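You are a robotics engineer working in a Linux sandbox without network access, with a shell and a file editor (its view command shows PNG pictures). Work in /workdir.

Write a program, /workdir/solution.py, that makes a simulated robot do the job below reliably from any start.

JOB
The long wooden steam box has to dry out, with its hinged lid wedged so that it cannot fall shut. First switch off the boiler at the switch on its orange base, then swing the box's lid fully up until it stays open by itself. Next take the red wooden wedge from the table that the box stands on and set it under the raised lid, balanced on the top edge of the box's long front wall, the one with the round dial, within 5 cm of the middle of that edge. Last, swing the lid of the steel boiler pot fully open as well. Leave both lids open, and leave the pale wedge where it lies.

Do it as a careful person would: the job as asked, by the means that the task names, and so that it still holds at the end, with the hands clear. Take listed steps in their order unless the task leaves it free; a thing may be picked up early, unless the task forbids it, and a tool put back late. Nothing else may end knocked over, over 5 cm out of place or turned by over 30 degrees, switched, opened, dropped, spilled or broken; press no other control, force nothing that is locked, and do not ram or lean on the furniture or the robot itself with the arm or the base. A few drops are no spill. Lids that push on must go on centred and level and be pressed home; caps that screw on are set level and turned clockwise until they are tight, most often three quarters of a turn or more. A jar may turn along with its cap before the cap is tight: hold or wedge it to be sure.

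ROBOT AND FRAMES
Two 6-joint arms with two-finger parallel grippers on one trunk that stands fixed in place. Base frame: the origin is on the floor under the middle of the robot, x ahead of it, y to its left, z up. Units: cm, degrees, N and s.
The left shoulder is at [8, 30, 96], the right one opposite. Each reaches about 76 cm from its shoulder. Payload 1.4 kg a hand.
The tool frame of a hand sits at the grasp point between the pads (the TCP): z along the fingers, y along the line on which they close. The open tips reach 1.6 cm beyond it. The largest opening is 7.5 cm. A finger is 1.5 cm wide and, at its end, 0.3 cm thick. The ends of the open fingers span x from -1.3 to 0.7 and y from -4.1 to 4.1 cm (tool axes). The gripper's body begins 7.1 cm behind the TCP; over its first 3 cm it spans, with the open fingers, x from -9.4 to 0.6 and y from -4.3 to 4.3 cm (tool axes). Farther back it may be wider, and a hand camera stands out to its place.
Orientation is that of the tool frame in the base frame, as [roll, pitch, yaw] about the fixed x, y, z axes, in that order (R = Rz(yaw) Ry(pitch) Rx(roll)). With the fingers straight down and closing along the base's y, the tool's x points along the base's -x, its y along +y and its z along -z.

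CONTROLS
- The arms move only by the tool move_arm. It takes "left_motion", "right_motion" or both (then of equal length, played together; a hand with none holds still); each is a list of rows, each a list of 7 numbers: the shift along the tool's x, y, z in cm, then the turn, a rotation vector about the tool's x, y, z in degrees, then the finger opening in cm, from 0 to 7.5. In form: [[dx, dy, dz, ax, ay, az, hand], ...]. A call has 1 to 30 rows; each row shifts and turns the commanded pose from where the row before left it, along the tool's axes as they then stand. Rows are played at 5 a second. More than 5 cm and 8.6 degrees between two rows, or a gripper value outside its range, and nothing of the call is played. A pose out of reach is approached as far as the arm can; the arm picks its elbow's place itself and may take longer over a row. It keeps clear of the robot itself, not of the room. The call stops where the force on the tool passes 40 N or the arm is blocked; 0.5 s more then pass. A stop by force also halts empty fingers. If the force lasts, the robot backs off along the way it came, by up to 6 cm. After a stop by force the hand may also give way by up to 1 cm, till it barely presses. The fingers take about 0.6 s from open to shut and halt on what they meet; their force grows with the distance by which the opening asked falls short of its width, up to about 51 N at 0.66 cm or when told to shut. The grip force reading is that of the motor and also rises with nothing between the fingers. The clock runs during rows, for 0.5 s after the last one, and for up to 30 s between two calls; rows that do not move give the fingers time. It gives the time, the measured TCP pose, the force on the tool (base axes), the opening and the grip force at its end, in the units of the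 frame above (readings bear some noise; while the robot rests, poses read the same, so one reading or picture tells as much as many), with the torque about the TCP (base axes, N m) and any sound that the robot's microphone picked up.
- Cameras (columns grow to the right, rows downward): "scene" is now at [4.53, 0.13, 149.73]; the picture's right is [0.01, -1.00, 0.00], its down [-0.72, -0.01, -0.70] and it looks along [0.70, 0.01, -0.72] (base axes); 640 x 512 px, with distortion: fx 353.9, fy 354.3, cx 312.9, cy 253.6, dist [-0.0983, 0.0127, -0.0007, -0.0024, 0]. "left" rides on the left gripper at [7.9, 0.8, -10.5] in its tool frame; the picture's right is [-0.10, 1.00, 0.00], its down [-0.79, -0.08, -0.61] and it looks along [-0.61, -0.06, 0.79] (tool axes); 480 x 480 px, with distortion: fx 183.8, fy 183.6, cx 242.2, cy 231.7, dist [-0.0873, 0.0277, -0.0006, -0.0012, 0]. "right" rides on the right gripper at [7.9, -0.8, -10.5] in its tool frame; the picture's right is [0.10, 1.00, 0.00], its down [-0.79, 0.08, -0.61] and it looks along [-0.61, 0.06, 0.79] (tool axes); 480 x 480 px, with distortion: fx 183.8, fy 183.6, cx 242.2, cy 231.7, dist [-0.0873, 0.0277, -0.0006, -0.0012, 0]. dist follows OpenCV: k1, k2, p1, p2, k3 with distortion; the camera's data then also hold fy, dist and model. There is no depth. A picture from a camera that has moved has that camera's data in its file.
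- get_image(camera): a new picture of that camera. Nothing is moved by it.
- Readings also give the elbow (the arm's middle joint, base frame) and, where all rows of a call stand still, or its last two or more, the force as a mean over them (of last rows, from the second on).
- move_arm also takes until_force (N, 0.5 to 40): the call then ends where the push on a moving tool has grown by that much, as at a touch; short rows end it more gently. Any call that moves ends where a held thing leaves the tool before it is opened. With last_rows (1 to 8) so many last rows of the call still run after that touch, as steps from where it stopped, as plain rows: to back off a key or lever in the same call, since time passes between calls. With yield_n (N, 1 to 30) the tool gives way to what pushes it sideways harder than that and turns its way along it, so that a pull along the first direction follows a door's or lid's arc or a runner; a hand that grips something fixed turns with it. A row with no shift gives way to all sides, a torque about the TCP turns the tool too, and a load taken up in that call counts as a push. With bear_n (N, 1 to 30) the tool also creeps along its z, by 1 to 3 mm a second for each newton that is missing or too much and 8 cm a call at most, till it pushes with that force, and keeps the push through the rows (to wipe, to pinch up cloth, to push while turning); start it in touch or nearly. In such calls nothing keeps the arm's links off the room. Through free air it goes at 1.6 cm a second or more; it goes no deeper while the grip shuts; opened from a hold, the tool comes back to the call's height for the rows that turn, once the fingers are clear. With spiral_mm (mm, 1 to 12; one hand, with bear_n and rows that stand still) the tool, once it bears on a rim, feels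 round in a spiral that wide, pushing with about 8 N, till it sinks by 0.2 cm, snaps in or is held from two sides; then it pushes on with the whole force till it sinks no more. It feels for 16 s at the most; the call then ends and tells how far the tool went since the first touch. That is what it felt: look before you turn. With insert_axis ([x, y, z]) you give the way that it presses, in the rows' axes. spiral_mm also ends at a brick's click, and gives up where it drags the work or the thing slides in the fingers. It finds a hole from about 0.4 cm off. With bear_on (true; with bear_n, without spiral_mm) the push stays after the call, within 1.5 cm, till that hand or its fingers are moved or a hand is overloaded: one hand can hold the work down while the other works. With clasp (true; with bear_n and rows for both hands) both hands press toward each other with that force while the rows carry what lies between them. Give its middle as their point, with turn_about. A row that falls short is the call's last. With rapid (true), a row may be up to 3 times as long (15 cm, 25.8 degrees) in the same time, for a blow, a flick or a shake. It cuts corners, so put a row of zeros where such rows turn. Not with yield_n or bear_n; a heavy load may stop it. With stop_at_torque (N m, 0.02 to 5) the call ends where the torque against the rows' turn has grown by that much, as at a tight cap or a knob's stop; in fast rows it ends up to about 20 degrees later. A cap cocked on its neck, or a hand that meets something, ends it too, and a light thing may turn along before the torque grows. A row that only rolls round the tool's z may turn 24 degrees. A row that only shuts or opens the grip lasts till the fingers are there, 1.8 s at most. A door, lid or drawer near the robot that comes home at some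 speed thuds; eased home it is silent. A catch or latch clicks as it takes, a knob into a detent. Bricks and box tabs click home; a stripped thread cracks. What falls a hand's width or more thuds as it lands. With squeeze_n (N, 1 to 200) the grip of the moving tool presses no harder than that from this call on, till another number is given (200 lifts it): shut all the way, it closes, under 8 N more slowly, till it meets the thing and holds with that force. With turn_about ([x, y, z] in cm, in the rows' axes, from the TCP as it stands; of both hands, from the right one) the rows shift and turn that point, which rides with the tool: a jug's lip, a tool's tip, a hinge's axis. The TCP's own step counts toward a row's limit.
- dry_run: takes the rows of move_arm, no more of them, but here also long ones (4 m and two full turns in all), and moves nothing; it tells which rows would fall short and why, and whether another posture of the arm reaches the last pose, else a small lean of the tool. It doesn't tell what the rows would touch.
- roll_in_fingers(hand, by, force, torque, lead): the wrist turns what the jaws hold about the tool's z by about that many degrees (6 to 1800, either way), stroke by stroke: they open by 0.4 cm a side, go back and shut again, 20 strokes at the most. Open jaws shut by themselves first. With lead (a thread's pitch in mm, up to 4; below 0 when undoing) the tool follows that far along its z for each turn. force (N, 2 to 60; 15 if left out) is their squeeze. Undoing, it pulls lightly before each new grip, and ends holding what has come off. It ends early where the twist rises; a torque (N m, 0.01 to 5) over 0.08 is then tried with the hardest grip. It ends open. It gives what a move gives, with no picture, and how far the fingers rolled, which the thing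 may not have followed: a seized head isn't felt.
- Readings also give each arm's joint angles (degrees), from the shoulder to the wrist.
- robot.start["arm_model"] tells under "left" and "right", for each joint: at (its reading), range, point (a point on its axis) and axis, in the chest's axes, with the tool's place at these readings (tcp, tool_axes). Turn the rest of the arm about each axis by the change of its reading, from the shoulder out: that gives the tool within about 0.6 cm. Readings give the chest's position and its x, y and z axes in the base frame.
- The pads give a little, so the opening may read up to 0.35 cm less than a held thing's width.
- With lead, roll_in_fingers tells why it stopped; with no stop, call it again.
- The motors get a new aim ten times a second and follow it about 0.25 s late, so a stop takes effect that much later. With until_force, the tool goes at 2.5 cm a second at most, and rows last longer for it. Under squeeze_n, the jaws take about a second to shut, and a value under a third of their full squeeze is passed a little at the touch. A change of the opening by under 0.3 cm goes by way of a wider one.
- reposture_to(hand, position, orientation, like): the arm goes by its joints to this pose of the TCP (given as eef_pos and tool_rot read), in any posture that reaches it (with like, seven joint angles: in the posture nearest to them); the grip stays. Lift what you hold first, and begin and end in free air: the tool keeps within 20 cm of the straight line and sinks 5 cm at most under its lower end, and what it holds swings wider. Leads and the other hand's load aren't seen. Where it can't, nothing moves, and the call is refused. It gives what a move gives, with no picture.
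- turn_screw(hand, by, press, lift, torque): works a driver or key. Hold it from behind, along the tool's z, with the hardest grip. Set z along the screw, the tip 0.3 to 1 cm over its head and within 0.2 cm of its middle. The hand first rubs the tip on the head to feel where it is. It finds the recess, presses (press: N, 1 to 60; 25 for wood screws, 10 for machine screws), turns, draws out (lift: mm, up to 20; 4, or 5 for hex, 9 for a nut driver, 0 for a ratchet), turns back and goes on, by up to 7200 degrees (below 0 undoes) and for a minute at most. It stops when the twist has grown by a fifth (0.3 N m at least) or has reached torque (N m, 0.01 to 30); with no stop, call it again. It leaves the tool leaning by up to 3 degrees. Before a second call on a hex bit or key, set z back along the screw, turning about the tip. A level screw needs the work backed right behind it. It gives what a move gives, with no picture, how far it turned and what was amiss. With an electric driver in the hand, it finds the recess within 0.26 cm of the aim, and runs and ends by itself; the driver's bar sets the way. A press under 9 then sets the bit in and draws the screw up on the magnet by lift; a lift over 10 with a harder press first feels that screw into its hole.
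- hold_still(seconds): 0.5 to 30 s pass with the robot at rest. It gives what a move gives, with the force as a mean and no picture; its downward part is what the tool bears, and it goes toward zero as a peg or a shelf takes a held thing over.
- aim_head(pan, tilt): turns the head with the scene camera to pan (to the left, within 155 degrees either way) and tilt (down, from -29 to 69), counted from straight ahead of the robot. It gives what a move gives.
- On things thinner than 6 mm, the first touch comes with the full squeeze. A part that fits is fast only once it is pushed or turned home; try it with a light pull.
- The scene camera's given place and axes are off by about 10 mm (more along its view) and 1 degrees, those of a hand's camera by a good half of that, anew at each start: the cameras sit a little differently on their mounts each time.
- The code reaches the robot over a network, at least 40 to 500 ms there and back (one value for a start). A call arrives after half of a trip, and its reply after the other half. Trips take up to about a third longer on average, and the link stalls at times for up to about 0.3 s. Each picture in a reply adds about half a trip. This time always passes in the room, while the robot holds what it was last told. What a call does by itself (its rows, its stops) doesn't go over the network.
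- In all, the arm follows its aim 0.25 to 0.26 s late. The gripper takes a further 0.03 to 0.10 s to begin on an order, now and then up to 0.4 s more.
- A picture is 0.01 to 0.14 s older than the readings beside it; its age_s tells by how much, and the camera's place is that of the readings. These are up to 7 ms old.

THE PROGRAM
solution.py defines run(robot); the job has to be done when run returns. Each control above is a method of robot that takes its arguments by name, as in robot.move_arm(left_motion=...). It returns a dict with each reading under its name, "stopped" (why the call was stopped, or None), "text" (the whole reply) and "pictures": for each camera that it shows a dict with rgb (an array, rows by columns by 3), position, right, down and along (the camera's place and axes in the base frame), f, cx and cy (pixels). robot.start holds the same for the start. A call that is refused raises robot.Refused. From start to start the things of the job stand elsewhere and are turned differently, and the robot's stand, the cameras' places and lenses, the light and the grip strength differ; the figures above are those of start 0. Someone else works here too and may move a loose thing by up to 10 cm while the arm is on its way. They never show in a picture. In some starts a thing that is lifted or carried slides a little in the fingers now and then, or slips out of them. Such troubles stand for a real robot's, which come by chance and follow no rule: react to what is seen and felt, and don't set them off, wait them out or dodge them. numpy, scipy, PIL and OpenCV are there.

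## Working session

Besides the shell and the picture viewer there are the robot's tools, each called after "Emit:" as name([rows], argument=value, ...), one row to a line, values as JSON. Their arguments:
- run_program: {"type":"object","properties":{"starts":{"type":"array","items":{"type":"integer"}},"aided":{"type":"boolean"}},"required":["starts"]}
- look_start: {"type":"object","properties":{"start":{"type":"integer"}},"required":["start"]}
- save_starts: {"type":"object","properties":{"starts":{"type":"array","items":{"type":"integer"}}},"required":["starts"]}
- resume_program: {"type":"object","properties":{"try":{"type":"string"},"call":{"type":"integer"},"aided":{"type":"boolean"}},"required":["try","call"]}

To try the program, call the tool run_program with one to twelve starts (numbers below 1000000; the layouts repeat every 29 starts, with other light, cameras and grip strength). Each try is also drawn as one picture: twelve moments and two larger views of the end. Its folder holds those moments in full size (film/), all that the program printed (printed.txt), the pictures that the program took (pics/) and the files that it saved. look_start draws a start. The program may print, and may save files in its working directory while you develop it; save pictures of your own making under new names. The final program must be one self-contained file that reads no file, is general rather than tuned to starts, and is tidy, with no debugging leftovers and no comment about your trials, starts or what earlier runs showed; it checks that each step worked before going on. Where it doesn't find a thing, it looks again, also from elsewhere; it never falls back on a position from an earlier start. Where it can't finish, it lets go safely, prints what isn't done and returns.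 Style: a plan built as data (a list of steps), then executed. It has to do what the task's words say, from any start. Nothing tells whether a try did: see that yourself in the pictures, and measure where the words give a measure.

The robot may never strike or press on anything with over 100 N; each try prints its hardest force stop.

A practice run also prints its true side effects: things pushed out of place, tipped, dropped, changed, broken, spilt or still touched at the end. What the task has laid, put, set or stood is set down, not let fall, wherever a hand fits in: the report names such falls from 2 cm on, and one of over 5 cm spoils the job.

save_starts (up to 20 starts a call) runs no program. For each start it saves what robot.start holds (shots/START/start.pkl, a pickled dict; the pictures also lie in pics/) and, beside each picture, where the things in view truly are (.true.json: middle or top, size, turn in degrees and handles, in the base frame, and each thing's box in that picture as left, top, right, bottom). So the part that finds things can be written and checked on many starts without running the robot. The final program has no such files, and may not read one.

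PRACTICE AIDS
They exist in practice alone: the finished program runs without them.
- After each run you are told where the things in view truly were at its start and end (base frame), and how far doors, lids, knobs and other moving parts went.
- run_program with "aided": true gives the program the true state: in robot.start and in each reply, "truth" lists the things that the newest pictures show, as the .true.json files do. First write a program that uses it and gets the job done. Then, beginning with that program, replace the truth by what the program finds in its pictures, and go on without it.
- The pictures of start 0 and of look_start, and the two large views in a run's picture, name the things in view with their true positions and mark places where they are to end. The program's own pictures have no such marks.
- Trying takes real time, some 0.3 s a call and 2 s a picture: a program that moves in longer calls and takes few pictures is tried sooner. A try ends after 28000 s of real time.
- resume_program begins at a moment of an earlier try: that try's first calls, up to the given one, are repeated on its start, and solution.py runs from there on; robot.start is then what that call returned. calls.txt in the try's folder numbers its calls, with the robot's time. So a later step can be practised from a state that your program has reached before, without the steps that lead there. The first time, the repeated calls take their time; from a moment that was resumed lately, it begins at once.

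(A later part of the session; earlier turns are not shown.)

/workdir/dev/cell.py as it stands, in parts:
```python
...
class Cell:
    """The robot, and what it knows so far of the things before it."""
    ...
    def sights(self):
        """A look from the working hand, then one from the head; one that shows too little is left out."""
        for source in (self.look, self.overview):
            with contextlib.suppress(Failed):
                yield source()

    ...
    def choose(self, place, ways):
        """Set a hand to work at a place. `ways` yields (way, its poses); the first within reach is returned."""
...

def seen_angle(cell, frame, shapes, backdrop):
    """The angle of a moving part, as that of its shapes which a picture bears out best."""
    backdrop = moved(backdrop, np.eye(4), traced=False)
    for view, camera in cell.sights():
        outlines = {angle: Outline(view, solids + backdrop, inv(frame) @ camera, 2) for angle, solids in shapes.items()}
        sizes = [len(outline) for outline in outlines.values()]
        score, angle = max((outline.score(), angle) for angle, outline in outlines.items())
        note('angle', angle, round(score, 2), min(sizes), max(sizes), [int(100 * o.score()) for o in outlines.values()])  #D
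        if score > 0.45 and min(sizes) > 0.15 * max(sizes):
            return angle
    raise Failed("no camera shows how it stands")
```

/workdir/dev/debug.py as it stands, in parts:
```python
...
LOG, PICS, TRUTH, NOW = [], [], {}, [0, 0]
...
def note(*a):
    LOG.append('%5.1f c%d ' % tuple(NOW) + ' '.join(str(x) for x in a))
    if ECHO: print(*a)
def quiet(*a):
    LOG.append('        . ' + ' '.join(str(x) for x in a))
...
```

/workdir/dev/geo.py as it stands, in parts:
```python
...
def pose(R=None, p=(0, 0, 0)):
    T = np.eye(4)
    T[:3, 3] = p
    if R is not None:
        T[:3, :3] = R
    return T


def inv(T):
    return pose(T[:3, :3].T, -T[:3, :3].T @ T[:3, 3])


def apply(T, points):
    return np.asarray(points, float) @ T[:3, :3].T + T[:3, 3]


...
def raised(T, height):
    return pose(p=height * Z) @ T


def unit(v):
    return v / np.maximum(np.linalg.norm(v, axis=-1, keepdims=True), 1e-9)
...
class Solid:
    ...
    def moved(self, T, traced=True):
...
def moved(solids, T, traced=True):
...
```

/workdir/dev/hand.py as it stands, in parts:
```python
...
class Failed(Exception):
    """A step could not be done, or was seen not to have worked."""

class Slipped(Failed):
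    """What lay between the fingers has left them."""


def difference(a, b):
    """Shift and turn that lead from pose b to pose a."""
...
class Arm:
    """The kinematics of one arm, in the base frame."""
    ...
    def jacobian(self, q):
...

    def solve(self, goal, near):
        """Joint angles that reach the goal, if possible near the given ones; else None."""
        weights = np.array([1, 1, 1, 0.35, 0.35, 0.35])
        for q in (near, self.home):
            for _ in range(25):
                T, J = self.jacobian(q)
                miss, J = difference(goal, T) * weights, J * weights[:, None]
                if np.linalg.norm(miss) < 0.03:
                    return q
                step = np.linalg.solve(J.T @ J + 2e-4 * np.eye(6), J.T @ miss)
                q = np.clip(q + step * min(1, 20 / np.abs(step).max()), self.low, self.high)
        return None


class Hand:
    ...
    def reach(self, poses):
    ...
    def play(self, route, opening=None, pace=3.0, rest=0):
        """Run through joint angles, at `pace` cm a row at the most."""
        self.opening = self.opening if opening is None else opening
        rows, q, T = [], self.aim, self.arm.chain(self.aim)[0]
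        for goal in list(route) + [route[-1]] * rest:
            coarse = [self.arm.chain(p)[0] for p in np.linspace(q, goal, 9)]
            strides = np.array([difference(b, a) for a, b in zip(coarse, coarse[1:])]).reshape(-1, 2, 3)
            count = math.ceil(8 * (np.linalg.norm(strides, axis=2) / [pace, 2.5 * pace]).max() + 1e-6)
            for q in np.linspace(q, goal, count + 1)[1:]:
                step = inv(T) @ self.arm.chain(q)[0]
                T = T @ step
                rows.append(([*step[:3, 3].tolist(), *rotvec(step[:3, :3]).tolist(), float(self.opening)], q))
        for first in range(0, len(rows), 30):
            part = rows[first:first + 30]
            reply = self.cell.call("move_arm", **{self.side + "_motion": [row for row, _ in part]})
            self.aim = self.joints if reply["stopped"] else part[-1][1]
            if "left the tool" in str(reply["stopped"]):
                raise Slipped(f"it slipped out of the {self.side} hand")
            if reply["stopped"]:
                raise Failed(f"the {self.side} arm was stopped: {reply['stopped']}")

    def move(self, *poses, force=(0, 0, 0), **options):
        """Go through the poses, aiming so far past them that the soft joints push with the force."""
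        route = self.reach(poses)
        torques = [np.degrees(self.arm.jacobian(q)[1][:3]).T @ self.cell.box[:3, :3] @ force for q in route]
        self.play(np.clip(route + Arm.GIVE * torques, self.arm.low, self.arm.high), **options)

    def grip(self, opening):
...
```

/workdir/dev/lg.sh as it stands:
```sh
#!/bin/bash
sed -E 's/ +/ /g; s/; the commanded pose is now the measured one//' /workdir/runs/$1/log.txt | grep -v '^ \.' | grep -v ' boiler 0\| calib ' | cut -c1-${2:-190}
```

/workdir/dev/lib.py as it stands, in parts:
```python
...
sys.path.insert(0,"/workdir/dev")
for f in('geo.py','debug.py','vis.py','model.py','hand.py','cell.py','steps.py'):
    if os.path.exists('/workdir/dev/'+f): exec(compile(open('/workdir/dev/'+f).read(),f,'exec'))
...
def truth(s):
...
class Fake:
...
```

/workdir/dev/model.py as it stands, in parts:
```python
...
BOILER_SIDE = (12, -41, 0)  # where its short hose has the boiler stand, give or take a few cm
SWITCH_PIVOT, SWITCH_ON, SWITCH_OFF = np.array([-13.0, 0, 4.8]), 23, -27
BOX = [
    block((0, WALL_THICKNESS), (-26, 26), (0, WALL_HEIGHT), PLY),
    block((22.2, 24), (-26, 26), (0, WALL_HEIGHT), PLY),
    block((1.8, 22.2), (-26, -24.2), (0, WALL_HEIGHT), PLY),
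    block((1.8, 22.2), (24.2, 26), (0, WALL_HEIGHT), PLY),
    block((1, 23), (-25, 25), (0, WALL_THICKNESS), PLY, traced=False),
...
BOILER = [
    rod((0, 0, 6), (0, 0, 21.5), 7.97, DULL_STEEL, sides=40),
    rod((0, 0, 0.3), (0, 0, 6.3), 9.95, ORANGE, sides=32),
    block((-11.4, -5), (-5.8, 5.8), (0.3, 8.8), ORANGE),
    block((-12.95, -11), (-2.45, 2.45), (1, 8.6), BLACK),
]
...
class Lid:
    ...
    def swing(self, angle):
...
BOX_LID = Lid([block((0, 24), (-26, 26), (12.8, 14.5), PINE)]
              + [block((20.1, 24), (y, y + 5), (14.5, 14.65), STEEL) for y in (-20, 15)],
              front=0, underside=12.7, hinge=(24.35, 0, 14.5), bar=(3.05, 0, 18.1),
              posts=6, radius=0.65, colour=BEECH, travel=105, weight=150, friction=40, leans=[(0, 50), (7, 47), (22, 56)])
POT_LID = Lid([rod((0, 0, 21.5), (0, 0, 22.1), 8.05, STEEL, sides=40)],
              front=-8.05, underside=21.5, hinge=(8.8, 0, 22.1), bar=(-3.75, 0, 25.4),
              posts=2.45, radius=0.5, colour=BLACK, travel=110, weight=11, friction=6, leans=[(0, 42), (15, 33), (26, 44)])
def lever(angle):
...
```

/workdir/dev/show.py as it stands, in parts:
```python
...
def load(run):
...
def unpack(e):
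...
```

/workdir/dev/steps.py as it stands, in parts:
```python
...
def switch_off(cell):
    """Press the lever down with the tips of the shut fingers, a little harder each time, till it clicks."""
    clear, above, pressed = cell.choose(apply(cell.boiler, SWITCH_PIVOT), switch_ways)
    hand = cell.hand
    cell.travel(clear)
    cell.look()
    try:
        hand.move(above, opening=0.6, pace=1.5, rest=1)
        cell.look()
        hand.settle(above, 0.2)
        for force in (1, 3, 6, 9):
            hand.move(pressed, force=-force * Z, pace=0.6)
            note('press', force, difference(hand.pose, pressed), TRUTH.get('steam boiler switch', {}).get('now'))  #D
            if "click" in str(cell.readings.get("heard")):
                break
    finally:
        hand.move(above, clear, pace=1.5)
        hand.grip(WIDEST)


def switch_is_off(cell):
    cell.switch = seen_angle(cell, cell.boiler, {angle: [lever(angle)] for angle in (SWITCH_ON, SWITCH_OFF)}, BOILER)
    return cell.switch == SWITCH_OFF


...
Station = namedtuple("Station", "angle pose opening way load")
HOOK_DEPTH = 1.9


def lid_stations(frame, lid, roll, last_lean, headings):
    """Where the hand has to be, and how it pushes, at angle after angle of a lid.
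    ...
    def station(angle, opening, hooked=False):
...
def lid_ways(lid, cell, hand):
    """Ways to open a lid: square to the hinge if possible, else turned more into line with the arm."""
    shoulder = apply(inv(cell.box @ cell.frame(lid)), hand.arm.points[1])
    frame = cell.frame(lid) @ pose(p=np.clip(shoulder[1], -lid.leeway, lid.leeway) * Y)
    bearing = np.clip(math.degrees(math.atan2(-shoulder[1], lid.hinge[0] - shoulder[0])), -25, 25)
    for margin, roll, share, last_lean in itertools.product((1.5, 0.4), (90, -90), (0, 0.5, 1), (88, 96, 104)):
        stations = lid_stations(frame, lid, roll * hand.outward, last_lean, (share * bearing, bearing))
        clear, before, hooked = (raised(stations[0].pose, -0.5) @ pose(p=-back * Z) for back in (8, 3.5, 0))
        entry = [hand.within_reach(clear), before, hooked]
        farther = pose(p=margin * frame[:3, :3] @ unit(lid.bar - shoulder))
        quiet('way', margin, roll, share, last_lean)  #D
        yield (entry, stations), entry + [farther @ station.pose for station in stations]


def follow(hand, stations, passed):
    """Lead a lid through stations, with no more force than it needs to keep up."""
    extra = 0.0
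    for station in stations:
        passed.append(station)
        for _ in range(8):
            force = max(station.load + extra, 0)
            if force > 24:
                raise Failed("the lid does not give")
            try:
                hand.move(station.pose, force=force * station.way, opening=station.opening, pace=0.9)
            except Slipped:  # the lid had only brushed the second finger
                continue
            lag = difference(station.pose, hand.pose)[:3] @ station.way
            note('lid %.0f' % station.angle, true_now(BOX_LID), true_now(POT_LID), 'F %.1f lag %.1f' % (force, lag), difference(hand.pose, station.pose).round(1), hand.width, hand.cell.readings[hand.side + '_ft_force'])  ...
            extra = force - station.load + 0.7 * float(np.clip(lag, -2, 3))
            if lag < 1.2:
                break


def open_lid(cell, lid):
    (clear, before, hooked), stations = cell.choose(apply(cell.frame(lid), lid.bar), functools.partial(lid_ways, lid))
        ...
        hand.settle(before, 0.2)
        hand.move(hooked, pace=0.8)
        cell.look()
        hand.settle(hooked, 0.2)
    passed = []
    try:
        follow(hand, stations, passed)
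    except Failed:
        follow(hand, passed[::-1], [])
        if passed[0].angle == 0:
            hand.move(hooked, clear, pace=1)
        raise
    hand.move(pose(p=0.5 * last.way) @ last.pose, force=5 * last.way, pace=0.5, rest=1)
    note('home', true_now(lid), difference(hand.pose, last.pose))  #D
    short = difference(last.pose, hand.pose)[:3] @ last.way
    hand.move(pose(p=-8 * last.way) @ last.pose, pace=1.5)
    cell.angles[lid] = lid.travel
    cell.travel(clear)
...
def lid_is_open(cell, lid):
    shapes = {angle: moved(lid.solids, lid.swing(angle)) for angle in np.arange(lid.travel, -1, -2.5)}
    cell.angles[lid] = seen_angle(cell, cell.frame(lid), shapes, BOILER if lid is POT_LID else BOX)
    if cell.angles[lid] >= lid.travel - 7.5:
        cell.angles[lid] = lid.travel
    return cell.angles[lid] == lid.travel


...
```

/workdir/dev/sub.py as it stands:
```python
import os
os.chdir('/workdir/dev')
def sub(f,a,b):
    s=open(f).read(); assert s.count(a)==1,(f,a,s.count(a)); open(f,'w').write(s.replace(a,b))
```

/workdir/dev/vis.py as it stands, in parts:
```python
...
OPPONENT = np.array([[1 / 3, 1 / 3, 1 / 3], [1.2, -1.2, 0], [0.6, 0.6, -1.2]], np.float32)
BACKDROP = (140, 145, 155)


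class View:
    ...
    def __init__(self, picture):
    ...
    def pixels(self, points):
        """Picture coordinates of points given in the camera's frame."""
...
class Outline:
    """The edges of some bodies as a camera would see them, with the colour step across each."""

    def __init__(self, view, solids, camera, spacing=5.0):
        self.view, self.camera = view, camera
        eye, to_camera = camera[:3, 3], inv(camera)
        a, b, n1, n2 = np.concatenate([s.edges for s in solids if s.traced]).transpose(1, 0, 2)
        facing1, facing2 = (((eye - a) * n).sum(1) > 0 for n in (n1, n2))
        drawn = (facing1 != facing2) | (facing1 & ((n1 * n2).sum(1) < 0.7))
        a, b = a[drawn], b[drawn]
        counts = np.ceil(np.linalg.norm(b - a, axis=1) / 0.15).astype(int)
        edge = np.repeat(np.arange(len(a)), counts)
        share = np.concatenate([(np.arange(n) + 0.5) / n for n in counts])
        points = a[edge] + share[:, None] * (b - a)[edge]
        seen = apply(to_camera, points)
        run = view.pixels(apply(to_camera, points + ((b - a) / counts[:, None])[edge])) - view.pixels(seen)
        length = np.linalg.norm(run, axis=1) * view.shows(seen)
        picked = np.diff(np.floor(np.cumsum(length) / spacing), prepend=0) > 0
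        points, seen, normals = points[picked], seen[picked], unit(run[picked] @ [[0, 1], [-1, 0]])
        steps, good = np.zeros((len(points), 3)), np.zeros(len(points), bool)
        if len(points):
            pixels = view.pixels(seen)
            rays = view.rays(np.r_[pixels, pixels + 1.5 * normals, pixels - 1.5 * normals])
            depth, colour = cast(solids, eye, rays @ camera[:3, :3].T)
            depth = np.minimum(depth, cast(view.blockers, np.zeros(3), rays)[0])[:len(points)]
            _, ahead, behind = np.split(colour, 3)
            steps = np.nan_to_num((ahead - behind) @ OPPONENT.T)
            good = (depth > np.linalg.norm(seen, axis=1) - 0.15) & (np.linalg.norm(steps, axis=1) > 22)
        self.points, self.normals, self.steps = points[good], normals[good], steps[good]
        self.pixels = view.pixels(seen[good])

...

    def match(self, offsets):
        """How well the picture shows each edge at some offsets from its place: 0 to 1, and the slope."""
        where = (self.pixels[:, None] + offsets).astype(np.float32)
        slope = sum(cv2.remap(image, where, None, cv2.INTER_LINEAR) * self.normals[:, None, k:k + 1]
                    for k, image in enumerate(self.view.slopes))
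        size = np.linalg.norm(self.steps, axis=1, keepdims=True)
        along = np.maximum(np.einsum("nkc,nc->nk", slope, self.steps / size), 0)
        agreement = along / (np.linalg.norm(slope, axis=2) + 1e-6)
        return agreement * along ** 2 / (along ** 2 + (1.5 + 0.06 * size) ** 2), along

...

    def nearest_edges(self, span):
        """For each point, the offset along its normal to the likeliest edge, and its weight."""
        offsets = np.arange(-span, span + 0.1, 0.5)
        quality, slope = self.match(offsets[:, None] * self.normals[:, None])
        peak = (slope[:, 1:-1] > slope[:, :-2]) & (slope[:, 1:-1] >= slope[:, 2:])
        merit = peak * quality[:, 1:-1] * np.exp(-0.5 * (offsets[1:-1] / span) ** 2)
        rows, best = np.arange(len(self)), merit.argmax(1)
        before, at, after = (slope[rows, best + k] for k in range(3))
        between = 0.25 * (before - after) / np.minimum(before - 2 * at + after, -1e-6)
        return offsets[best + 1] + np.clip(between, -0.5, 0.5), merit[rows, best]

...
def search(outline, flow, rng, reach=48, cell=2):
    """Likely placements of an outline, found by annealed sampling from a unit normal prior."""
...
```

View /tmp/v.png

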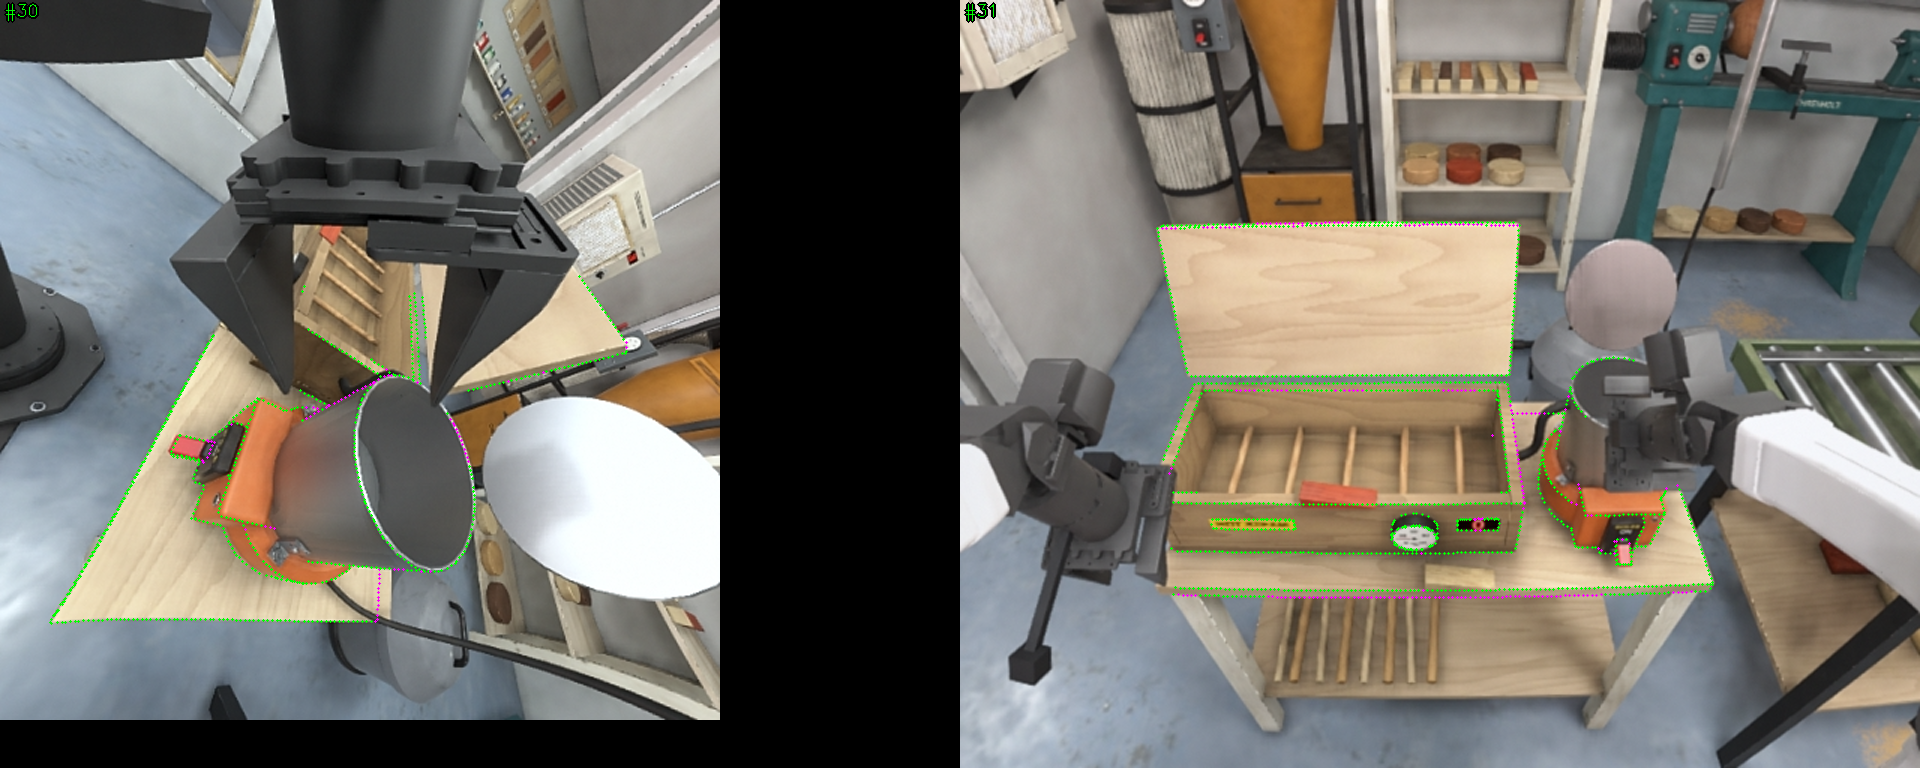

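```bash
cd /workdir/dev && python3 - <<'EOF'
from sub import *
sub('vis.py',"def __init__(self, view, solids, camera, spacing=5.0):","def __init__(self, view, solids, camera, spacing=5.0, least_step=22):")
sub('vis.py',"(np.linalg.norm(steps, axis=1) > 22)","(np.linalg.norm(steps, axis=1) >= least_step)")
sub('vis.py','''    def match(self, offsets):
        """How well the picture shows each edge at some offsets from its place: 0 to 1, and the slope."""
        where = (self.pixels[:, None] + offsets).astype(np.float32)
        slope = sum(cv2.remap(image, where, None, cv2.INTER_LINEAR) * self.normals[:, None, k:k + 1]
                    for k, image in enumerate(self.view.slopes))
''','''    def slope(self, offsets, directions):
        """How the picture's colour changes at some offsets from each point."""
        where = (self.pixels[:, None] + offsets).astype(np.float32)
        return sum(cv2.remap(image, where, None, cv2.INTER_LINEAR) * directions[:, None, k:k + 1]
                   for k, image in enumerate(self.view.slopes))

    def match(self, offsets):
        """How well the picture shows each edge at some offsets from its place: 0 to 1, and the slope."""
        slope = self.slope(offsets, self.normals)
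''')
sub('vis.py','''    def nearest_edges(self, span):''','''    def sharpness(self):
        """Like score, but blind to colour, as it has to be for steel that mirrors the room."""
        offsets = np.linspace(-1.5, 1.5, 5)[:, None] * self.normals[:, None]
        across, along = (np.linalg.norm(self.slope(offsets, directions), axis=2)
                         for directions in (self.normals, self.normals @ QUARTER_TURN))
        return float((np.maximum(across - 1.5 * along, 0) / (across + 2)).max(1).mean())

    def nearest_edges(self, span):''')
sub('vis.py',"unit(run[picked] @ [[0, 1], [-1, 0]])","unit(run[picked] @ QUARTER_TURN)")
sub('vis.py',"BACKDROP = (140, 145, 155)\n","BACKDROP = (140, 145, 155)\nQUARTER_TURN = np.array([[0, 1], [-1, 0]])\n")
EOF
cat > /tmp/t2.py <<'EOF'
import sys; sys.argv=['x']
src=open('/workdir/dev/show.py').read().split("if __name__")[0]; exec(src)
import re
def boiler_of(sol):
    a=BOILER[2].corners; b=sol[len(BOX)+len(BOX_LID.solids)+2].corners
    R=Rotation.align_vectors(b-b.mean(0),a-a.mean(0))[0].as_matrix(); return pose(R,b.mean(0)-R@a.mean(0))
for run in ('008_start0','008_start18','008_start26','009_start1','009_start6','009_start9','009_start17','009_start47'):
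    L=load(run); lines=open(f'/workdir/runs/{run}/log.txt').read().split('\n'); last=None; done=0
    step=''; cnt={}
    for ln in lines:
        if '== ' in ln: step=ln.split('== ')[1]
        m=re.search(r'(look|overview) #(\d+)',ln)
        if m: last=int(m.group(2))
        if ' angle ' in ln and 'lid' in step:
            lid=POT_LID if 'pot' in step else BOX_LID
            cnt[step]=cnt.get(step,0)+1
            if cnt[step]>2: continue
            v,sol,cam=unpack(L[last]); fr=boiler_of(sol) if lid is POT_LID else np.eye(4)
            os_=[Outline(v,moved(lid.solids,lid.swing(a)),inv(fr)@cam,2,0) for a in np.arange(lid.travel+10,59,-2.5)]
            print(run,step[10:13],L[last][0],min(map(len,os_)),max(map(len,os_)),[int(100*o.sharpness()) for o in os_])
EOF
python3 /tmp/t2.py
```

```text
008_start0 box left 168 349 [70, 71, 74, 84, 85, 72, 61, 59, 55, 52, 48, 44, 39, 34, 34, 31, 28, 25, 24, 24, 22, 20, 21]
008_start0 pot right 221 357 [35, 40, 55, 62, 62, 57, 51, 51, 55, 57, 59, 61, 64, 65, 63, 58, 51, 42, 38, 36, 32, 26, 19, 16, 15]
008_start0 pot right 227 357 [36, 41, 55, 65, 64, 59, 54, 53, 55, 58, 60, 63, 65, 65, 64, 57, 47, 40, 38, 36, 32, 25, 19, 16, 16]
008_start18 box left 170 358 [69, 71, 73, 83, 84, 73, 59, 59, 53, 51, 45, 43, 40, 36, 32, 30, 28, 25, 24, 22, 21, 20, 20]
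008_start18 pot left 190 368 [43, 44, 46, 49, 70, 74, 68, 63, 63, 59, 57, 53, 50, 47, 45, 41, 37, 31, 30, 29, 27, 26, 23, 21, 20]
008_start26 box left 165 355 [72, 73, 74, 83, 86, 73, 65, 58, 58, 54, 53, 49, 44, 39, 36, 33, 29, 28, 26, 25, 25, 22, 21]
008_start26 pot right 194 353 [39, 44, 61, 68, 69, 66, 61, 58, 55, 57, 59, 59, 59, 60, 62, 61, 61, 55, 48, 43, 37, 32, 26, 19, 16]
008_start26 pot right 217 359 [38, 43, 60, 68, 69, 65, 61, 59, 58, 59, 59, 59, 60, 63, 63, 61, 52, 46, 40, 37, 33, 27, 21, 16, 15]
009_start1 box left 171 361 [70, 71, 73, 82, 83, 71, 61, 57, 53, 51, 45, 44, 40, 35, 31, 29, 27, 25, 23, 21, 20, 19, 20]
009_start1 pot right 217 359 [37, 41, 60, 68, 69, 65, 58, 57, 56, 57, 58, 59, 60, 61, 62, 57, 48, 39, 35, 31, 27, 23, 20, 16, 14]
009_start1 pot scene 168 197 [57, 66, 72, 74, 75, 75, 71, 64, 51, 42, 35, 29, 25, 23, 21, 21, 21, 19, 19, 19, 19, 18, 15, 14, 15]
009_start6 box left 171 360 [67, 68, 71, 77, 77, 67, 57, 54, 51, 47, 47, 43, 39, 35, 32, 30, 27, 23, 24, 21, 20, 16, 19]
009_start6 pot right 214 358 [40, 43, 58, 66, 68, 63, 57, 55, 55, 57, 61, 63, 66, 64, 63, 59, 52, 48, 46, 42, 39, 32, 25, 19, 14]
009_start6 pot scene 147 173 [63, 67, 69, 70, 70, 71, 68, 62, 54, 46, 37, 29, 24, 20, 17, 15, 14, 15, 15, 17, 18, 18, 18, 15, 15]
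009_start9 box left 154 327 [74, 74, 75, 81, 81, 66, 56, 55, 54, 56, 52, 49, 46, 42, 35, 31, 31, 30, 28, 22, 21, 21, 23]
009_start9 pot right 190 361 [41, 49, 63, 69, 69, 65, 60, 56, 54, 53, 56, 55, 57, 59, 61, 62, 59, 54, 46, 41, 36, 31, 24, 16, 13]
009_start9 pot scene 157 183 [61, 67, 68, 69, 70, 69, 67, 63, 50, 40, 34, 30, 25, 22, 19, 20, 21, 21, 21, 20, 21, 17, 12, 12, 13]
009_start17 box left 141 318 [72, 73, 74, 83, 85, 77, 62, 62, 61, 58, 55, 50, 41, 34, 31, 30, 30, 29, 27, 25, 27, 23, 20]
009_start17 pot right 222 357 [41, 45, 63, 70, 71, 66, 61, 58, 59, 60, 60, 61, 60, 63, 64, 60, 51, 44, 39, 38, 34, 29, 21, 18, 14]
009_start17 pot scene 159 183 [66, 69, 70, 71, 72, 72, 68, 62, 52, 45, 36, 31, 26, 23, 22, 23, 19, 18, 16, 16, 16, 17, 15, 15, 15]
009_start47 box left 165 337 [71, 73, 74, 83, 83, 73, 62, 59, 56, 50, 47, 43, 38, 35, 32, 29, 27, 23, 22, 23, 23, 22, 20]
009_start47 pot left 125 214 [36, 45, 67, 73, 75, 64, 50, 47, 46, 46, 42, 42, 39, 40, 39, 36, 35, 31, 29, 27, 25, 24, 27, 38, 44]
009_start47 pot scene 110 135 [67, 70, 72, 73, 74, 74, 70, 63, 56, 43, 33, 24, 17, 13, 12, 11, 6, 5, 4, 6, 6, 8, 9, 9, 8]
```

```bash
cd /workdir/dev && ./lg.sh 009_start9 230 | sed -n '/== set the red/,/== swing the pot/p' | grep -v 'travel\|chose' | head -70
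```

```text
 89.1 c39 == set the red wedge on the box's front wall
 89.1 c39 look #10 [0.65] [ 0.02 0.09 0.02 -0.04 0.01 0.04]
 89.1 c39 overview #11 0.71
 95.1 c40 look #12 [0.72] [ 0.02 -0.15 0.07 -0.12 -0.24 0.16]
 95.1 c40 wedge #13 1.78 0 [-4.83 23.76 0.01] [ 0.06 -0.81 -0.21] true [-4.75 23.75 -0. 0. 0. ]
100.8 c42 look #14 [0.64] [ 0.08 -0.12 -0.06 -0.33 0.01 -0.03]
100.8 c42 wedge #15 1.78 0 [-4.84 23.76 0.01] [-0.21 -0.01 -0.28] true [-4.75 23.75 -0. 0. 0. ]
105.2 c43 wedge #16 1.81 0 [-4.74 23.72 -0.02] [-0.16 0.11 -0.22] true [-4.75 23.75 -0. 0. 0. ]
105.2 c43 grasp [-4.84 24.58 2.05] [ 0.07 -0. -1. ] 5.0
112.6 c48 settled [ 0.25 0.09 -0.05 0.3 -0.61 0.22] dq [-0.4 1.13 0.71 1.69 0.87 -1.44]
120.2 c54 settled [ 0.03 -0.01 -0.11 -0.03 -0.04 -0.11] dq [-0.7 0.97 1.51 2.09 1.12 -1.41]
120.2 c54 wedge #17 1.61 0 [-4.86 23.78 -0.08] [-0.46 0.07 -0.04] true [-4.75 23.75 -0. 0. 0. ]
124.6 c56 gripped 2.92 [-4.65 23.75 -0. 0. 1. ]
127.7 c57 !! None stopped in row 11 (left hand): the held thing left the tool
127.7 c57 FAILED set the red wedge on the box's front wall it slipped out of the left hand
131.0 c59 == set the red wedge on the box's front wall
131.0 c59 look #18 [0.6] [ 0.01 -0.11 -0.07 -0.29 -0.05 -0.03]
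131.0 c59 wedge #19 1.75 0 [-2.71 24.11 0. ] [-0.23 -0.25 1.45] true [-2.57 24.15 -0. 1. 0. ]
136.8 c61 look #20 [0.6] [-0.04 0.06 -0.04 -0.28 -0.08 0.13]
136.8 c61 wedge #21 1.77 0 [-2.66 24.14 -0.09] [-0.56 -0.59 0.86] true [-2.57 24.15 -0. 1. 0. ]
141.1 c62 wedge #22 1.64 0 [-2.63 24.16 -0.09] [-0.71 -0.7 0.85] true [-2.57 24.15 -0. 1. 0. ]
141.1 c62 grasp [-3.23 26.03 2.4 ] [ 0.35 -0.01 -0.94] 4.2
143.8 c63 settled [-0.04 0.01 -0.01 0.21 0.22 0.08] dq [ 0. 0.07 -0.3 -0.6 -0.33 -0.04]
146.7 c65 settled [ 0.1 0.01 -0.01 0.11 -0.31 -0.12] dq [-0.01 -0.08 0.11 -0.33 -0.38 -0.13]
146.7 c65 wedge #23 1.67 0 [-2.71 24.16 -0.13] [-0.65 -0.23 0.83] true [-2.57 24.15 -0. 1. 0. ]
151.5 c67 gripped 3.25 [-2.4 24.15 -0. 2. 1. ]
153.8 c68 !! None stopped in row 7 (left hand): the held thing left the tool
153.8 c68 FAILED set the red wedge on the box's front wall it slipped out of the left hand
157.0 c70 == set the red wedge on the box's front wall
157.0 c70 look #24 [0.6] [ 0.04 -0.13 -0.03 0.05 -0.08 -0.09]
157.0 c70 wedge #25 1.8 0 [-2.74 24.05 -0.07] [-0.28 -0.7 2.58] true [-2.72 24.05 -0. 3. 0. ]
161.6 c72 look #26 [0.58] [-0.05 0.04 0.02 -0.09 0.05 -0.01]
161.6 c72 wedge #27 1.78 0 [-2.73 24.06 -0.08] [-0.49 -0.57 2.36] true [-2.72 24.05 -0. 3. 0. ]
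165.8 c73 wedge #28 1.66 0 [-2.82 24.06 -0.08] [-0.44 -0.29 2.5 ] true [-2.72 24.05 -0. 3. 0. ]
165.8 c73 grasp [-3.46 25.91 2.43] [ 0.35 0.01 -0.94] 4.2
173.4 c78 settled [-0.01 -0.09 -0.01 -0.02 0.02 0.02] dq [ 0.2 -0.04 -0.12 0.84 0.02 0.05]
176.3 c80 settled [-0.05 -0.09 -0.04 -0.05 0.33 0.02] dq [-0.03 0.06 0.2 -0.37 -0.04 -0.17]
176.3 c80 wedge #29 1.64 0 [-2.78 24.02 -0.12] [-0.7 -0.17 2.39] true [-2.72 24.05 -0. 3. 0. ]
180.3 c82 gripped 3.19 [-2.64 24.05 0.1 4. 2. ]
188.4 c84 look #30 [0.74] [-0.01 0.21 0.01 0.46 0.1 0.15]
188.4 c84 in hand #31 0.33 [-0.67 -0.23 -0.16 0.15 1.05 0.32] at [ 0.42 -0.3 15.03] [ 1.04 0.43 -0.02] true [ 0.43 0.45 14.6 1. 13. ] 2.93
192.4 c86 settled [ 0.08 -0.05 0.03 0.34 -0.17 0.09] dq [ 0.2 0.16 0.26 -0.51 0.46 0.24]
192.4 c86 look #32 [0.74] [ 0.04 0.1 0.08 0.21 -0.13 0.1 ]
192.4 c86 in hand #33 0.55 [ 0.1 -0.23 0.35 -11.65 2.33 -0.16] at [ 0.95 0.18 13.2 ] [ 2.73 -11.96 1. ] true [ 0.73 0.15 13.2 1. 13. ] 2.93
198.6 c89 settled [-0.09 0.09 -0.06 0.28 -0.05 0.19] dq [-0.03 0.51 -1.19 0.69 -0.31 -0.47]
200.4 c90 down [-0.04 -0.09 0.06 -0.05 0.24 -0.37] [ 0.85 -0.15 12.7 0. 2. ]
203.5 c92 released [ 0.95 -0.15 12.6 0. 0. ]
205.8 c93 look #34 [0.59] [-0.02 -0.13 -0.02 0.3 -0.05 0.01]
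205.8 c93 wedge #35 1.82 0 [ 0.85 -0.15 12.58] [-0.76 0.07 -0.42] true [ 0.95 -0.15 12.6 0. 0. ]
205.8 c93 == swing the pot's lid fully open
```

```bash
cd /workdir/dev && for r in 008_start0 008_start18 008_start26 009_start1 009_start6 009_start17 009_start47; do echo == $r; ./lg.sh $r 230 | grep ' wedge #\|gripped\|in hand\|released' | sed -E 's/^ ?[0-9.]+ c[0-9]+ //' | cut -c1-170; done
```

```text
== 008_start0
wedge #13 1.7 0 [-4.84 21.18 0.07] [-0.17 -0.48 -0.17] true [-4.75 21.15 -0. 0. 0. ]
wedge #15 1.79 0 [-4.86 21.18 0.04] [-0.24 0.07 -0.17] true [-4.75 21.15 -0. 0. 0. ]
wedge #16 1.73 0 [-4.86 21.18 0.02] [-0.33 0.08 -0.21] true [-4.75 21.15 -0. 0. 0. ]
wedge #17 1.6 0 [-4.82 21.19 0. ] [-0.58 0.01 -0.05] true [-4.75 21.15 -0. 0. 0. ]
gripped 2.9 [-4.95 21.15 0.1 0. 5. ]
in hand #19 0.62 [-0.11 -0.01 -0.09 -3.46 0.37 -0.01] at [ 0.88 -0.26 15.41] [-0.3 -3.24 0.15] true [ 0.75 -0.05 15.3 0. 5. ] 2.9
in hand #21 0.6 [ 0.06 0.03 -0.04 -1.06 -0.14 0.19] at [ 0.9 -0.08 13.54] [ 0.84 -1.39 -0.08] true [ 0.85 0.05 13.4 0. 2. ] 2.9
released [ 1.05 0.05 12.6 0. 0. ]
wedge #23 1.75 0 [ 1.05 -0.02 12.71] [-0.54 0.13 -0.5 ] true [ 1.05 0.05 12.6 0. 0. ]
== 008_start18
wedge #11 1.78 0 [-4.85 23.02 0.09] [-0.35 -0.57 -0.17] true [-4.78 23. -0. 0. 0. ]
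wedge #13 1.84 0 [-4.91 22.89 0.14] [ 0.02 -0.74 -0.21] true [-4.78 23. -0. 0. 0. ]
wedge #14 1.85 0 [-4.8 22.98 0.24] [ 0.09 -0.64 -0.33] true [-4.78 23. -0. 0. 0. ]
wedge #15 1.83 0 [-4.85 23.11 0.32] [ 0.32 -0.96 -0.2 ] true [-4.78 23. -0. 0. 0. ]
gripped 2.95 [-4.88 22.93 -0. 1. 1. ]
in hand #17 0.8 [ 0.03 0.02 -0.13 1.89 0.69 -0.62] at [ 1.02 0.25 15.32] [-1.53 -1.3 0.41] true [ 0.99 0.23 15.1 1. 1. ] 2.95
in hand #19 0.8 [ 0. -0. 0.01 0.19 -0.22 -0.04] at [ 0.97 -0.04 13.49] [ 0.13 -0.46 -0.07] true [ 1.02 -0.05 13.2 0. 1. ] 2.95
released [ 1.02 -0.05 12.6 0. 0. ]
wedge #21 1.75 0 [ 1. 0.01 12.86] [-0.04 -0.1 -0.11] true [ 1.02 -0.05 12.6 0. 0. ]
== 008_start26
wedge #11 1.76 0 [-2.55 18.32 -0.02] [-0.04 -0.68 0.02] true [-2.45 18.35 -0. 0. 0. ]
wedge #13 1.85 0 [-2.58 18.31 -0.01] [-0.36 -0.56 -0.09] true [-2.45 18.35 -0. 0. 0. ]
wedge #14 1.78 0 [-2.59 18.32 -0.03] [-0.56 -0.8 -0.1 ] true [-2.45 18.35 -0. 0. 0. ]
wedge #15 1.66 0 [-2.64 18.36 -0.06] [-0.61 -0.3 -0.03] true [-2.45 18.35 -0. 0. 0. ]
gripped 3.08 [-2.37 18.35 -0. 1. 2. ]
in hand #17 0.53 [-0.02 -0.23 0.18 -5.54 0.53 -0.91] at [ 0.86 0.16 15.1 ] [-0.06 -5.6 1.09] true [ 0.83 0.15 15. 1. 7. ] 2.98
in hand #19 0.63 [-0.03 0.02 0.04 -1.22 -0.68 0.11] at [ 0.72 -0.01 13.4 ] [-0.07 -1.16 -0.49] true [ 0.77 -0.05 13.3 -1. 2. ] 2.98
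released [ 1.05 0.05 12.6 0. 0. ]
wedge #21 1.77 0 [ 0.92 0.05 12.68] [-0.36 -0.58 0.03] true [ 1.05 0.05 12.6 0. 0. ]
== 009_start1
wedge #13 1.82 0 [-4.85 23.26 0.05] [-0.03 -0.63 -0.13] true [-4.75 23.25 -0. 0. 0. ]
wedge #15 1.85 0 [-4.81 23.28 0.03] [ 0.1 -0.02 -0.22] true [-4.75 23.25 -0. 0. 0. ]
wedge #16 1.73 0 [-4.81 23.28 -0.03] [-0.36 -0.01 -0.11] true [-4.75 23.25 -0. 0. 0. ]
wedge #17 1.67 0 [-4.84 23.26 -0.06] [-0.72 0.01 -0.05] true [-4.75 23.25 -0. 0. 0. ]
gripped 2.91 [-4.85 23.25 -0. 0. 2. ]
in hand #19 0.72 [-0.58 -0.14 -0.13 1.03 4.8 -0.22] at [ 0.9 -0.79 15.58] [4.33 1.14 0.89] true [ 0.93 -0.05 15.4 1. 2. ] 2.9
in hand #21 0.55 [ 0.55 0.1 0.03 -2.62 -4.51 -0.1 ] at [ 0.89 0.52 13.35] [-4.21 -2.25 -0.19] true [ 0.85 0.75 13.3 0. 5. ] 2.9
released [ 1.15 0.05 12.6 0. 0. ]
wedge #23 1.79 0 [ 1.11 -0. 12.72] [-0.61 0.03 -0.31] true [ 1.15 0.05 12.6 0. 0. ]
wedge #39 1.82 0 [ 1.12 0.21 12.63] [ 0.34 -0.26 -0.56] true [ 1.15 0.05 12.6 0. 0. ]
== 009_start6
wedge #16 1.72 0 [-4.86 9. 0.03] [-0.37 -0.82 -0.18] true [-4.75 9.05 -0. 0. 0. ]
wedge #18 1.8 0 [-4.86 9.03 0. ] [-0.47 0.05 0. ] true [-4.75 9.05 -0. 0. 0. ]
wedge #19 1.72 0 [-4.8 9.06 -0.12] [-0.14 0.01 -0.15] true [-4.75 9.05 -0. 0. 0. ]
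wedge #20 1.58 0 [-4.86 8.84 -0.15] [-0.31 0.23 -0.41] true [-4.75 9.05 -0. 0. 0. ]
gripped 2.92 [-4.75 9.05 0.1 0. 4. ]
in hand #22 0.55 [-0.02 -0.04 0.08 -2.58 1.27 -0.54] at [ 1.45 0.03 15.96] [-0.03 -3.51 0.92] true [ 1.23 0.35 16. 1. 6. ] 2.92
in hand #24 0.64 [ 0. 0.04 -0.1 -0.65 -1.52 -0.28] at [ 0.81 -0.02 13.61] [-1.14 -0.54 0.28] true [ 0.75 0.15 13.5 0. 2. ] 2.92
released [ 1.25 0.15 12.6 0. 0. ]
wedge #26 1.75 0 [ 1.25 0.17 12.64] [-0.8 0.16 -0.39] true [ 1.25 0.15 12.6 0. 0. ]
wedge #42 1.8 0 [ 1.29 0.38 12.61] [ 0.05 -0.18 -1.31] true [ 1.25 0.15 12.6 0. 0. ]
== 009_start17
wedge #15 1.78 0 [-4.85 24.83 0. ] [ 0.04 -0.88 0.04] true [-4.75 24.85 -0. 0. 0. ]
wedge #17 1.77 0 [-4.7 25.02 -0.06] [ 0.07 -0.35 -0.49] true [-4.75 24.85 -0. 0. 0. ]
wedge #18 1.77 0 [-4.83 24.95 -0.17] [-0.27 0.06 -0.35] true [-4.75 24.85 -0. 0. 0. ]
wedge #19 1.64 0 [-4.82 24.79 -0.18] [-0.68 0.09 -0.45] true [-4.75 24.85 -0. 0. 0. ]
gripped 2.93 [-4.85 24.85 0.2 0. 7. ]
in hand #21 0.51 [ 0.03 -0.05 -0.19 -6.6 0.17 -0.1 ] at [ 1.15 -0.14 15.59] [-0.18 -5.55 0.25] true [ 0.95 0.25 15.4 0. 7. ] 2.93
in hand #23 0.61 [-0.26 0.02 0.02 0.09 1.55 -0.24] at [ 0.81 -0.26 13.56] [ 2.45 -0.91 0.57] true [ 0.75 0.05 13.5 0. 3. ] 2.93
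released [ 0.87 0.35 12.6 -1. 0. ]
wedge #25 1.7 0 [ 0.85 0.36 12.69] [-0.72 0.1 -0.8 ] true [ 0.87 0.35 12.6 -1. 0. ]
wedge #41 1.8 0 [ 0.87 0.56 12.62] [ 0.15 -0.1 -1.11] true [ 0.87 0.35 12.6 -1. 0. ]
== 009_start47
wedge #10 1.9 0 [-4.56 23.04 -0.02] [ 0.04 -0.08 7.3 ] true [-4.78 23. -0. 0. 0. ]
wedge #12 1.84 0 [-4.71 23.49 -0.16] [-0.06 -0.61 0.47] true [-4.78 23. -0. 0. 0. ]
wedge #13 1.8 0 [-4.76 23.21 -0.11] [0.3 0.04 0.13] true [-4.78 23. -0. 0. 0. ]
wedge #14 1.79 0 [-4.63 23.34 -0.08] [ 0.58 -0.16 0.19] true [-4.78 23. -0. 0. 0. ]
gripped 2.89 [-4.85 22.93 0.1 0. 4. ]
in hand #16 0.81 [ 0.05 0.03 -0.13 1.85 0.1 -0. ] at [ 0.74 0.2 15.43] [-1.52 -1.08 -0.21] true [ 0.73 0.23 15.2 0. 3. ] 2.89
in hand #18 0.82 [ 0.01 -0.01 -0.01 0.5 0.15 0.07] at [ 0.95 -0.12 13.61] [-0.57 -0.8 -0.22] true [ 0.94 -0.12 13.3 0. 2. ] 2.89
released [ 1.09 -0.27 12.6 0. 0. ]
wedge #20 1.77 0 [ 1.16 0.05 12.87] [-0.16 -0.08 -0.66] true [ 1.09 -0.27 12.6 0. 0. ]
wedge #35 1.85 0 [ 1.29 -0.3 12.54] [-0.11 -0.18 -0.42] true [ 1.09 -0.27 12.6 0. 0. ]
```

```bash
cd /workdir/dev && python3 - <<'EOF'
from sub import *
sub('hand.py','''class Slipped(Failed):
    """What lay between the fingers has left them."""
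''','''class Stopped(Failed):
    """The robot cut a move short."""
''')
sub('hand.py','''    def solve(self, goal, near):''','''    def strain(self, q, force, moment=(0, 0, 0)):
        """How far the soft joints must be aimed past where they stand to push with a force and a moment."""
        J = self.jacobian(q)[1]
        return self.GIVE * (np.degrees(J[:3]).T @ force + 100 * J[3:].T @ moment)

    def solve(self, goal, near):''')
sub('hand.py','''            self.aim = self.joints if reply["stopped"] else part[-1][1]
            if "left the tool" in str(reply["stopped"]):
                raise Slipped(f"it slipped out of the {self.side} hand")
            if reply["stopped"]:
                raise Failed(f"the {self.side} arm was stopped: {reply['stopped']}")
''','''            self.aim = part[-1][1]
            quiet('lead', self.aim - self.joints, 'felt', -self.arm.strain(self.joints, reply[self.side + "_ft_force"], reply[self.side + "_moment"]))  #D
            if reply["stopped"]:
                load = reply[self.side + "_ft_force"], reply[self.side + "_moment"]
                self.aim = self.joints - self.arm.strain(self.joints, *load)
                raise Stopped(reply["stopped"])
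''')
sub('hand.py','''        route = self.reach(poses)
        torques = [np.degrees(self.arm.jacobian(q)[1][:3]).T @ self.cell.box[:3, :3] @ force for q in route]
        self.play(np.clip(route + Arm.GIVE * torques, self.arm.low, self.arm.high), **options)
''','''        route = [q + self.arm.strain(q, self.cell.box[:3, :3] @ force) for q in self.reach(poses)]
        self.play(np.clip(route, self.arm.low, self.arm.high), **options)
''')

sub('steps.py','''        for force in (1, 3, 6, 9):
            hand.move(pressed, force=-force * Z, pace=0.6)
            note('press', force, difference(hand.pose, pressed), TRUTH.get('steam boiler switch', {}).get('now'))  #D
            if "click" in str(cell.readings.get("heard")):
                break
''','''        with contextlib.suppress(Stopped):
            for height, force in ((2.4, 0), (1.6, 1), (1.2, 1), (0.8, 1), (0.4, 1), (0, 1), (0, 2), (0, 4), (0, 7)):
                hand.move(raised(pressed, height), force=-force * Z, pace=0.4)
                note('press', height, force, difference(hand.pose, pressed), TRUTH.get('steam boiler switch', {}).get('now'), cell.readings[hand.side + '_ft_force'])  #D
                if "click" in str(cell.readings.get("heard")):
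                    break
''')
sub('steps.py','a little harder each time, till it clicks','little by little, till it clicks')
sub('steps.py','''    cell.switch = seen_angle(cell, cell.boiler, {angle: [lever(angle)] for angle in (SWITCH_ON, SWITCH_OFF)}, BOILER)
    return cell.switch == SWITCH_OFF
''','''    backdrop = moved(BOILER, np.eye(4), traced=False)
    for view, camera in cell.sights():
        score, angle = max((Outline(view, [lever(angle)] + backdrop, inv(cell.boiler) @ camera, 2).score(), angle)
                           for angle in (SWITCH_ON, SWITCH_OFF))
        note('switch', angle, round(score, 2))  #D
        if score > 0.4:
            cell.switch = angle
            return angle == SWITCH_OFF
    raise Failed("no camera shows how the switch stands")
''')
s=open('cell.py').read(); open('cell.py','w').write(s[:s.index('\n\ndef seen_angle')])
sub('steps.py','''    shapes = {angle: moved(lid.solids, lid.swing(angle)) for angle in np.arange(lid.travel, -1, -2.5)}
    cell.angles[lid] = seen_angle(cell, cell.frame(lid), shapes, BOILER if lid is POT_LID else BOX)
    if cell.angles[lid] >= lid.travel - 7.5:
        cell.angles[lid] = lid.travel
    return cell.angles[lid] == lid.travel
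''','''    """Look for the lid's outline at the angles where it can stand by itself; at any other it falls shut."""
    seen = [(0.55, 0.0)]
    for view, camera in cell.sights():
        fits = [(Outline(view, moved(lid.solids, cell.frame(lid) @ lid.swing(angle)), camera, 2, 0).sharpness(), angle)
                for angle in np.arange(lid.travel, 60, -2.5)]
        note('angle', [int(100 * f) for f, _ in fits])  #D
        if fits[0][0] > max(0.5, max(fits)[0] - 0.06):
            cell.angles[lid] = lid.travel
            return True
        seen += fits
    cell.angles[lid] = max(seen)[1]
    return False
''')
sub('vis.py','''mirrors the room."""
''','''mirrors the room."""
        if len(self) < 30:
            return 0.0
''')
sub('steps.py','''    """Ways to open a lid: square to the hinge if possible, else turned more into line with the arm."""
    shoulder = apply(inv(cell.box @ cell.frame(lid)), hand.arm.points[1])
    frame = cell.frame(lid) @ pose(p=np.clip(shoulder[1], -lid.leeway, lid.leeway) * Y)
    bearing = np.clip(math.degrees(math.atan2(-shoulder[1], lid.hinge[0] - shoulder[0])), -25, 25)
    for margin, roll, share, last_lean in itertools.product((1.5, 0.4), (90, -90), (0, 0.5, 1), (88, 96, 104)):
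        stations = lid_stations(frame, lid, roll * hand.outward, last_lean, (share * bearing, bearing))
''','''    """Ways to open a lid: square to the hinge if possible, else askew, to gain reach or to spare the wrist."""
    shoulder = apply(inv(cell.box @ cell.frame(lid)), hand.arm.points[1])
    bearing = np.clip(math.degrees(math.atan2(-shoulder[1], lid.hinge[0] - shoulder[0])), -25, 25)

    def stations_from(hold, last_lean=88):
        roll, heading, offset = hold
        return lid_stations(cell.frame(lid) @ pose(p=offset * Y), lid, roll, last_lean, (heading, bearing))

    def strain(hold):
        first = stations_from(hold)[0]
        route, force = hand.route([first.pose]), cell.box[:3, :3] @ first.way * first.load
        return np.abs(hand.arm.strain(route[0], force)).max(initial=EASY_STRAIN) if route else np.inf

    holds = itertools.product((90 * hand.outward, -90 * hand.outward),
                              (0, 8 * hand.outward, 15 * hand.outward, bearing / 2, bearing),
                              {-lid.leeway, lid.leeway})
    for hold, margin, last_lean in itertools.product(sorted(holds, key=strain), (1.5, 0.6), (88, 96, 104)):
        stations = stations_from(hold, last_lean)
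''')
sub('steps.py',"quiet('way', margin, roll, share, last_lean)","quiet('way', hold, margin, last_lean, strain(hold))")
sub('steps.py',"HOOK_DEPTH = 1.9\n","HOOK_DEPTH = 1.9\nEASY_STRAIN = 7.7  # degrees; a joint that gives way by much more counts as blocked\n")
sub('steps.py','''            except Slipped:  # the lid had only brushed the second finger
                continue
''','''            except Stopped as stop:
                if "force" in str(stop):
                    raise
                continue
''')
sub('steps.py','''        follow(hand, passed[::-1], [])
''','''        for station in reversed(passed):
            hand.move(station.pose, force=0.5 * station.load * station.way, opening=station.opening, pace=0.9)
''')
sub('steps.py','''            if lag < 1.2:
                break
''','''            if lag < 1.2:
                break
        else:
            raise Failed("the lid does not give")
''')
sub('steps.py','''            force = max(station.load + extra, 0)
            if force > 24:
                raise Failed("the lid does not give")
''','''            force = float(np.clip(station.load + extra, 0, 20))
''')
EOF
cat > /tmp/t3.py <<'EOF'
exec(open('/workdir/dev/lib.py').read())
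for k in (0,1,2,3,12,18,26):
  for d in ((0,0),(2,-1.5),(-2,1.5)):
    B,W=truth(k)
    cell=Cell(Fake(k)); cell.box=pose(p=(*d,0))@B; cell.boiler=pose(p=BOILER_SIDE); cell.rest=cell.look=lambda:0
    out=[]
    for lid in (BOX_LID,POT_LID):
        t=time.time(); LOG.clear()
        try: cell.choose(apply(cell.frame(lid), lid.bar), functools.partial(lid_ways, lid))
        except Failed as f: LOG.append('FAIL')
        out.append('%s %s %.1fs'%(LOG[-2].strip()[:50],LOG[-1][9:24],time.time()-t))
    print(k,d,*out,sep=' | ')
EOF
python3 /tmp/t3.py
```

```text
Traceback (most recent call last):
  File "/tmp/t3.py", line 9, in <module>
    try: cell.choose(apply(cell.frame(lid), lid.bar), functools.partial(lid_ways, lid))
         ~~~~~~~~~~~^^^^^^^^^^^^^^^^^^^^^^^^^^^^^^^^^^^^^^^^^^^^^^^^^^^^^^^^^^^^^^^^^^^
  File "cell.py", line 108, in choose
    for way, poses in ways(self, hand):
                      ~~~~^^^^^^^^^^^^
  File "steps.py", line 135, in lid_ways
    farther = pose(p=margin * frame[:3, :3] @ unit(lid.bar - shoulder))
                              ^^^^^
NameError: name 'frame' is not defined
```

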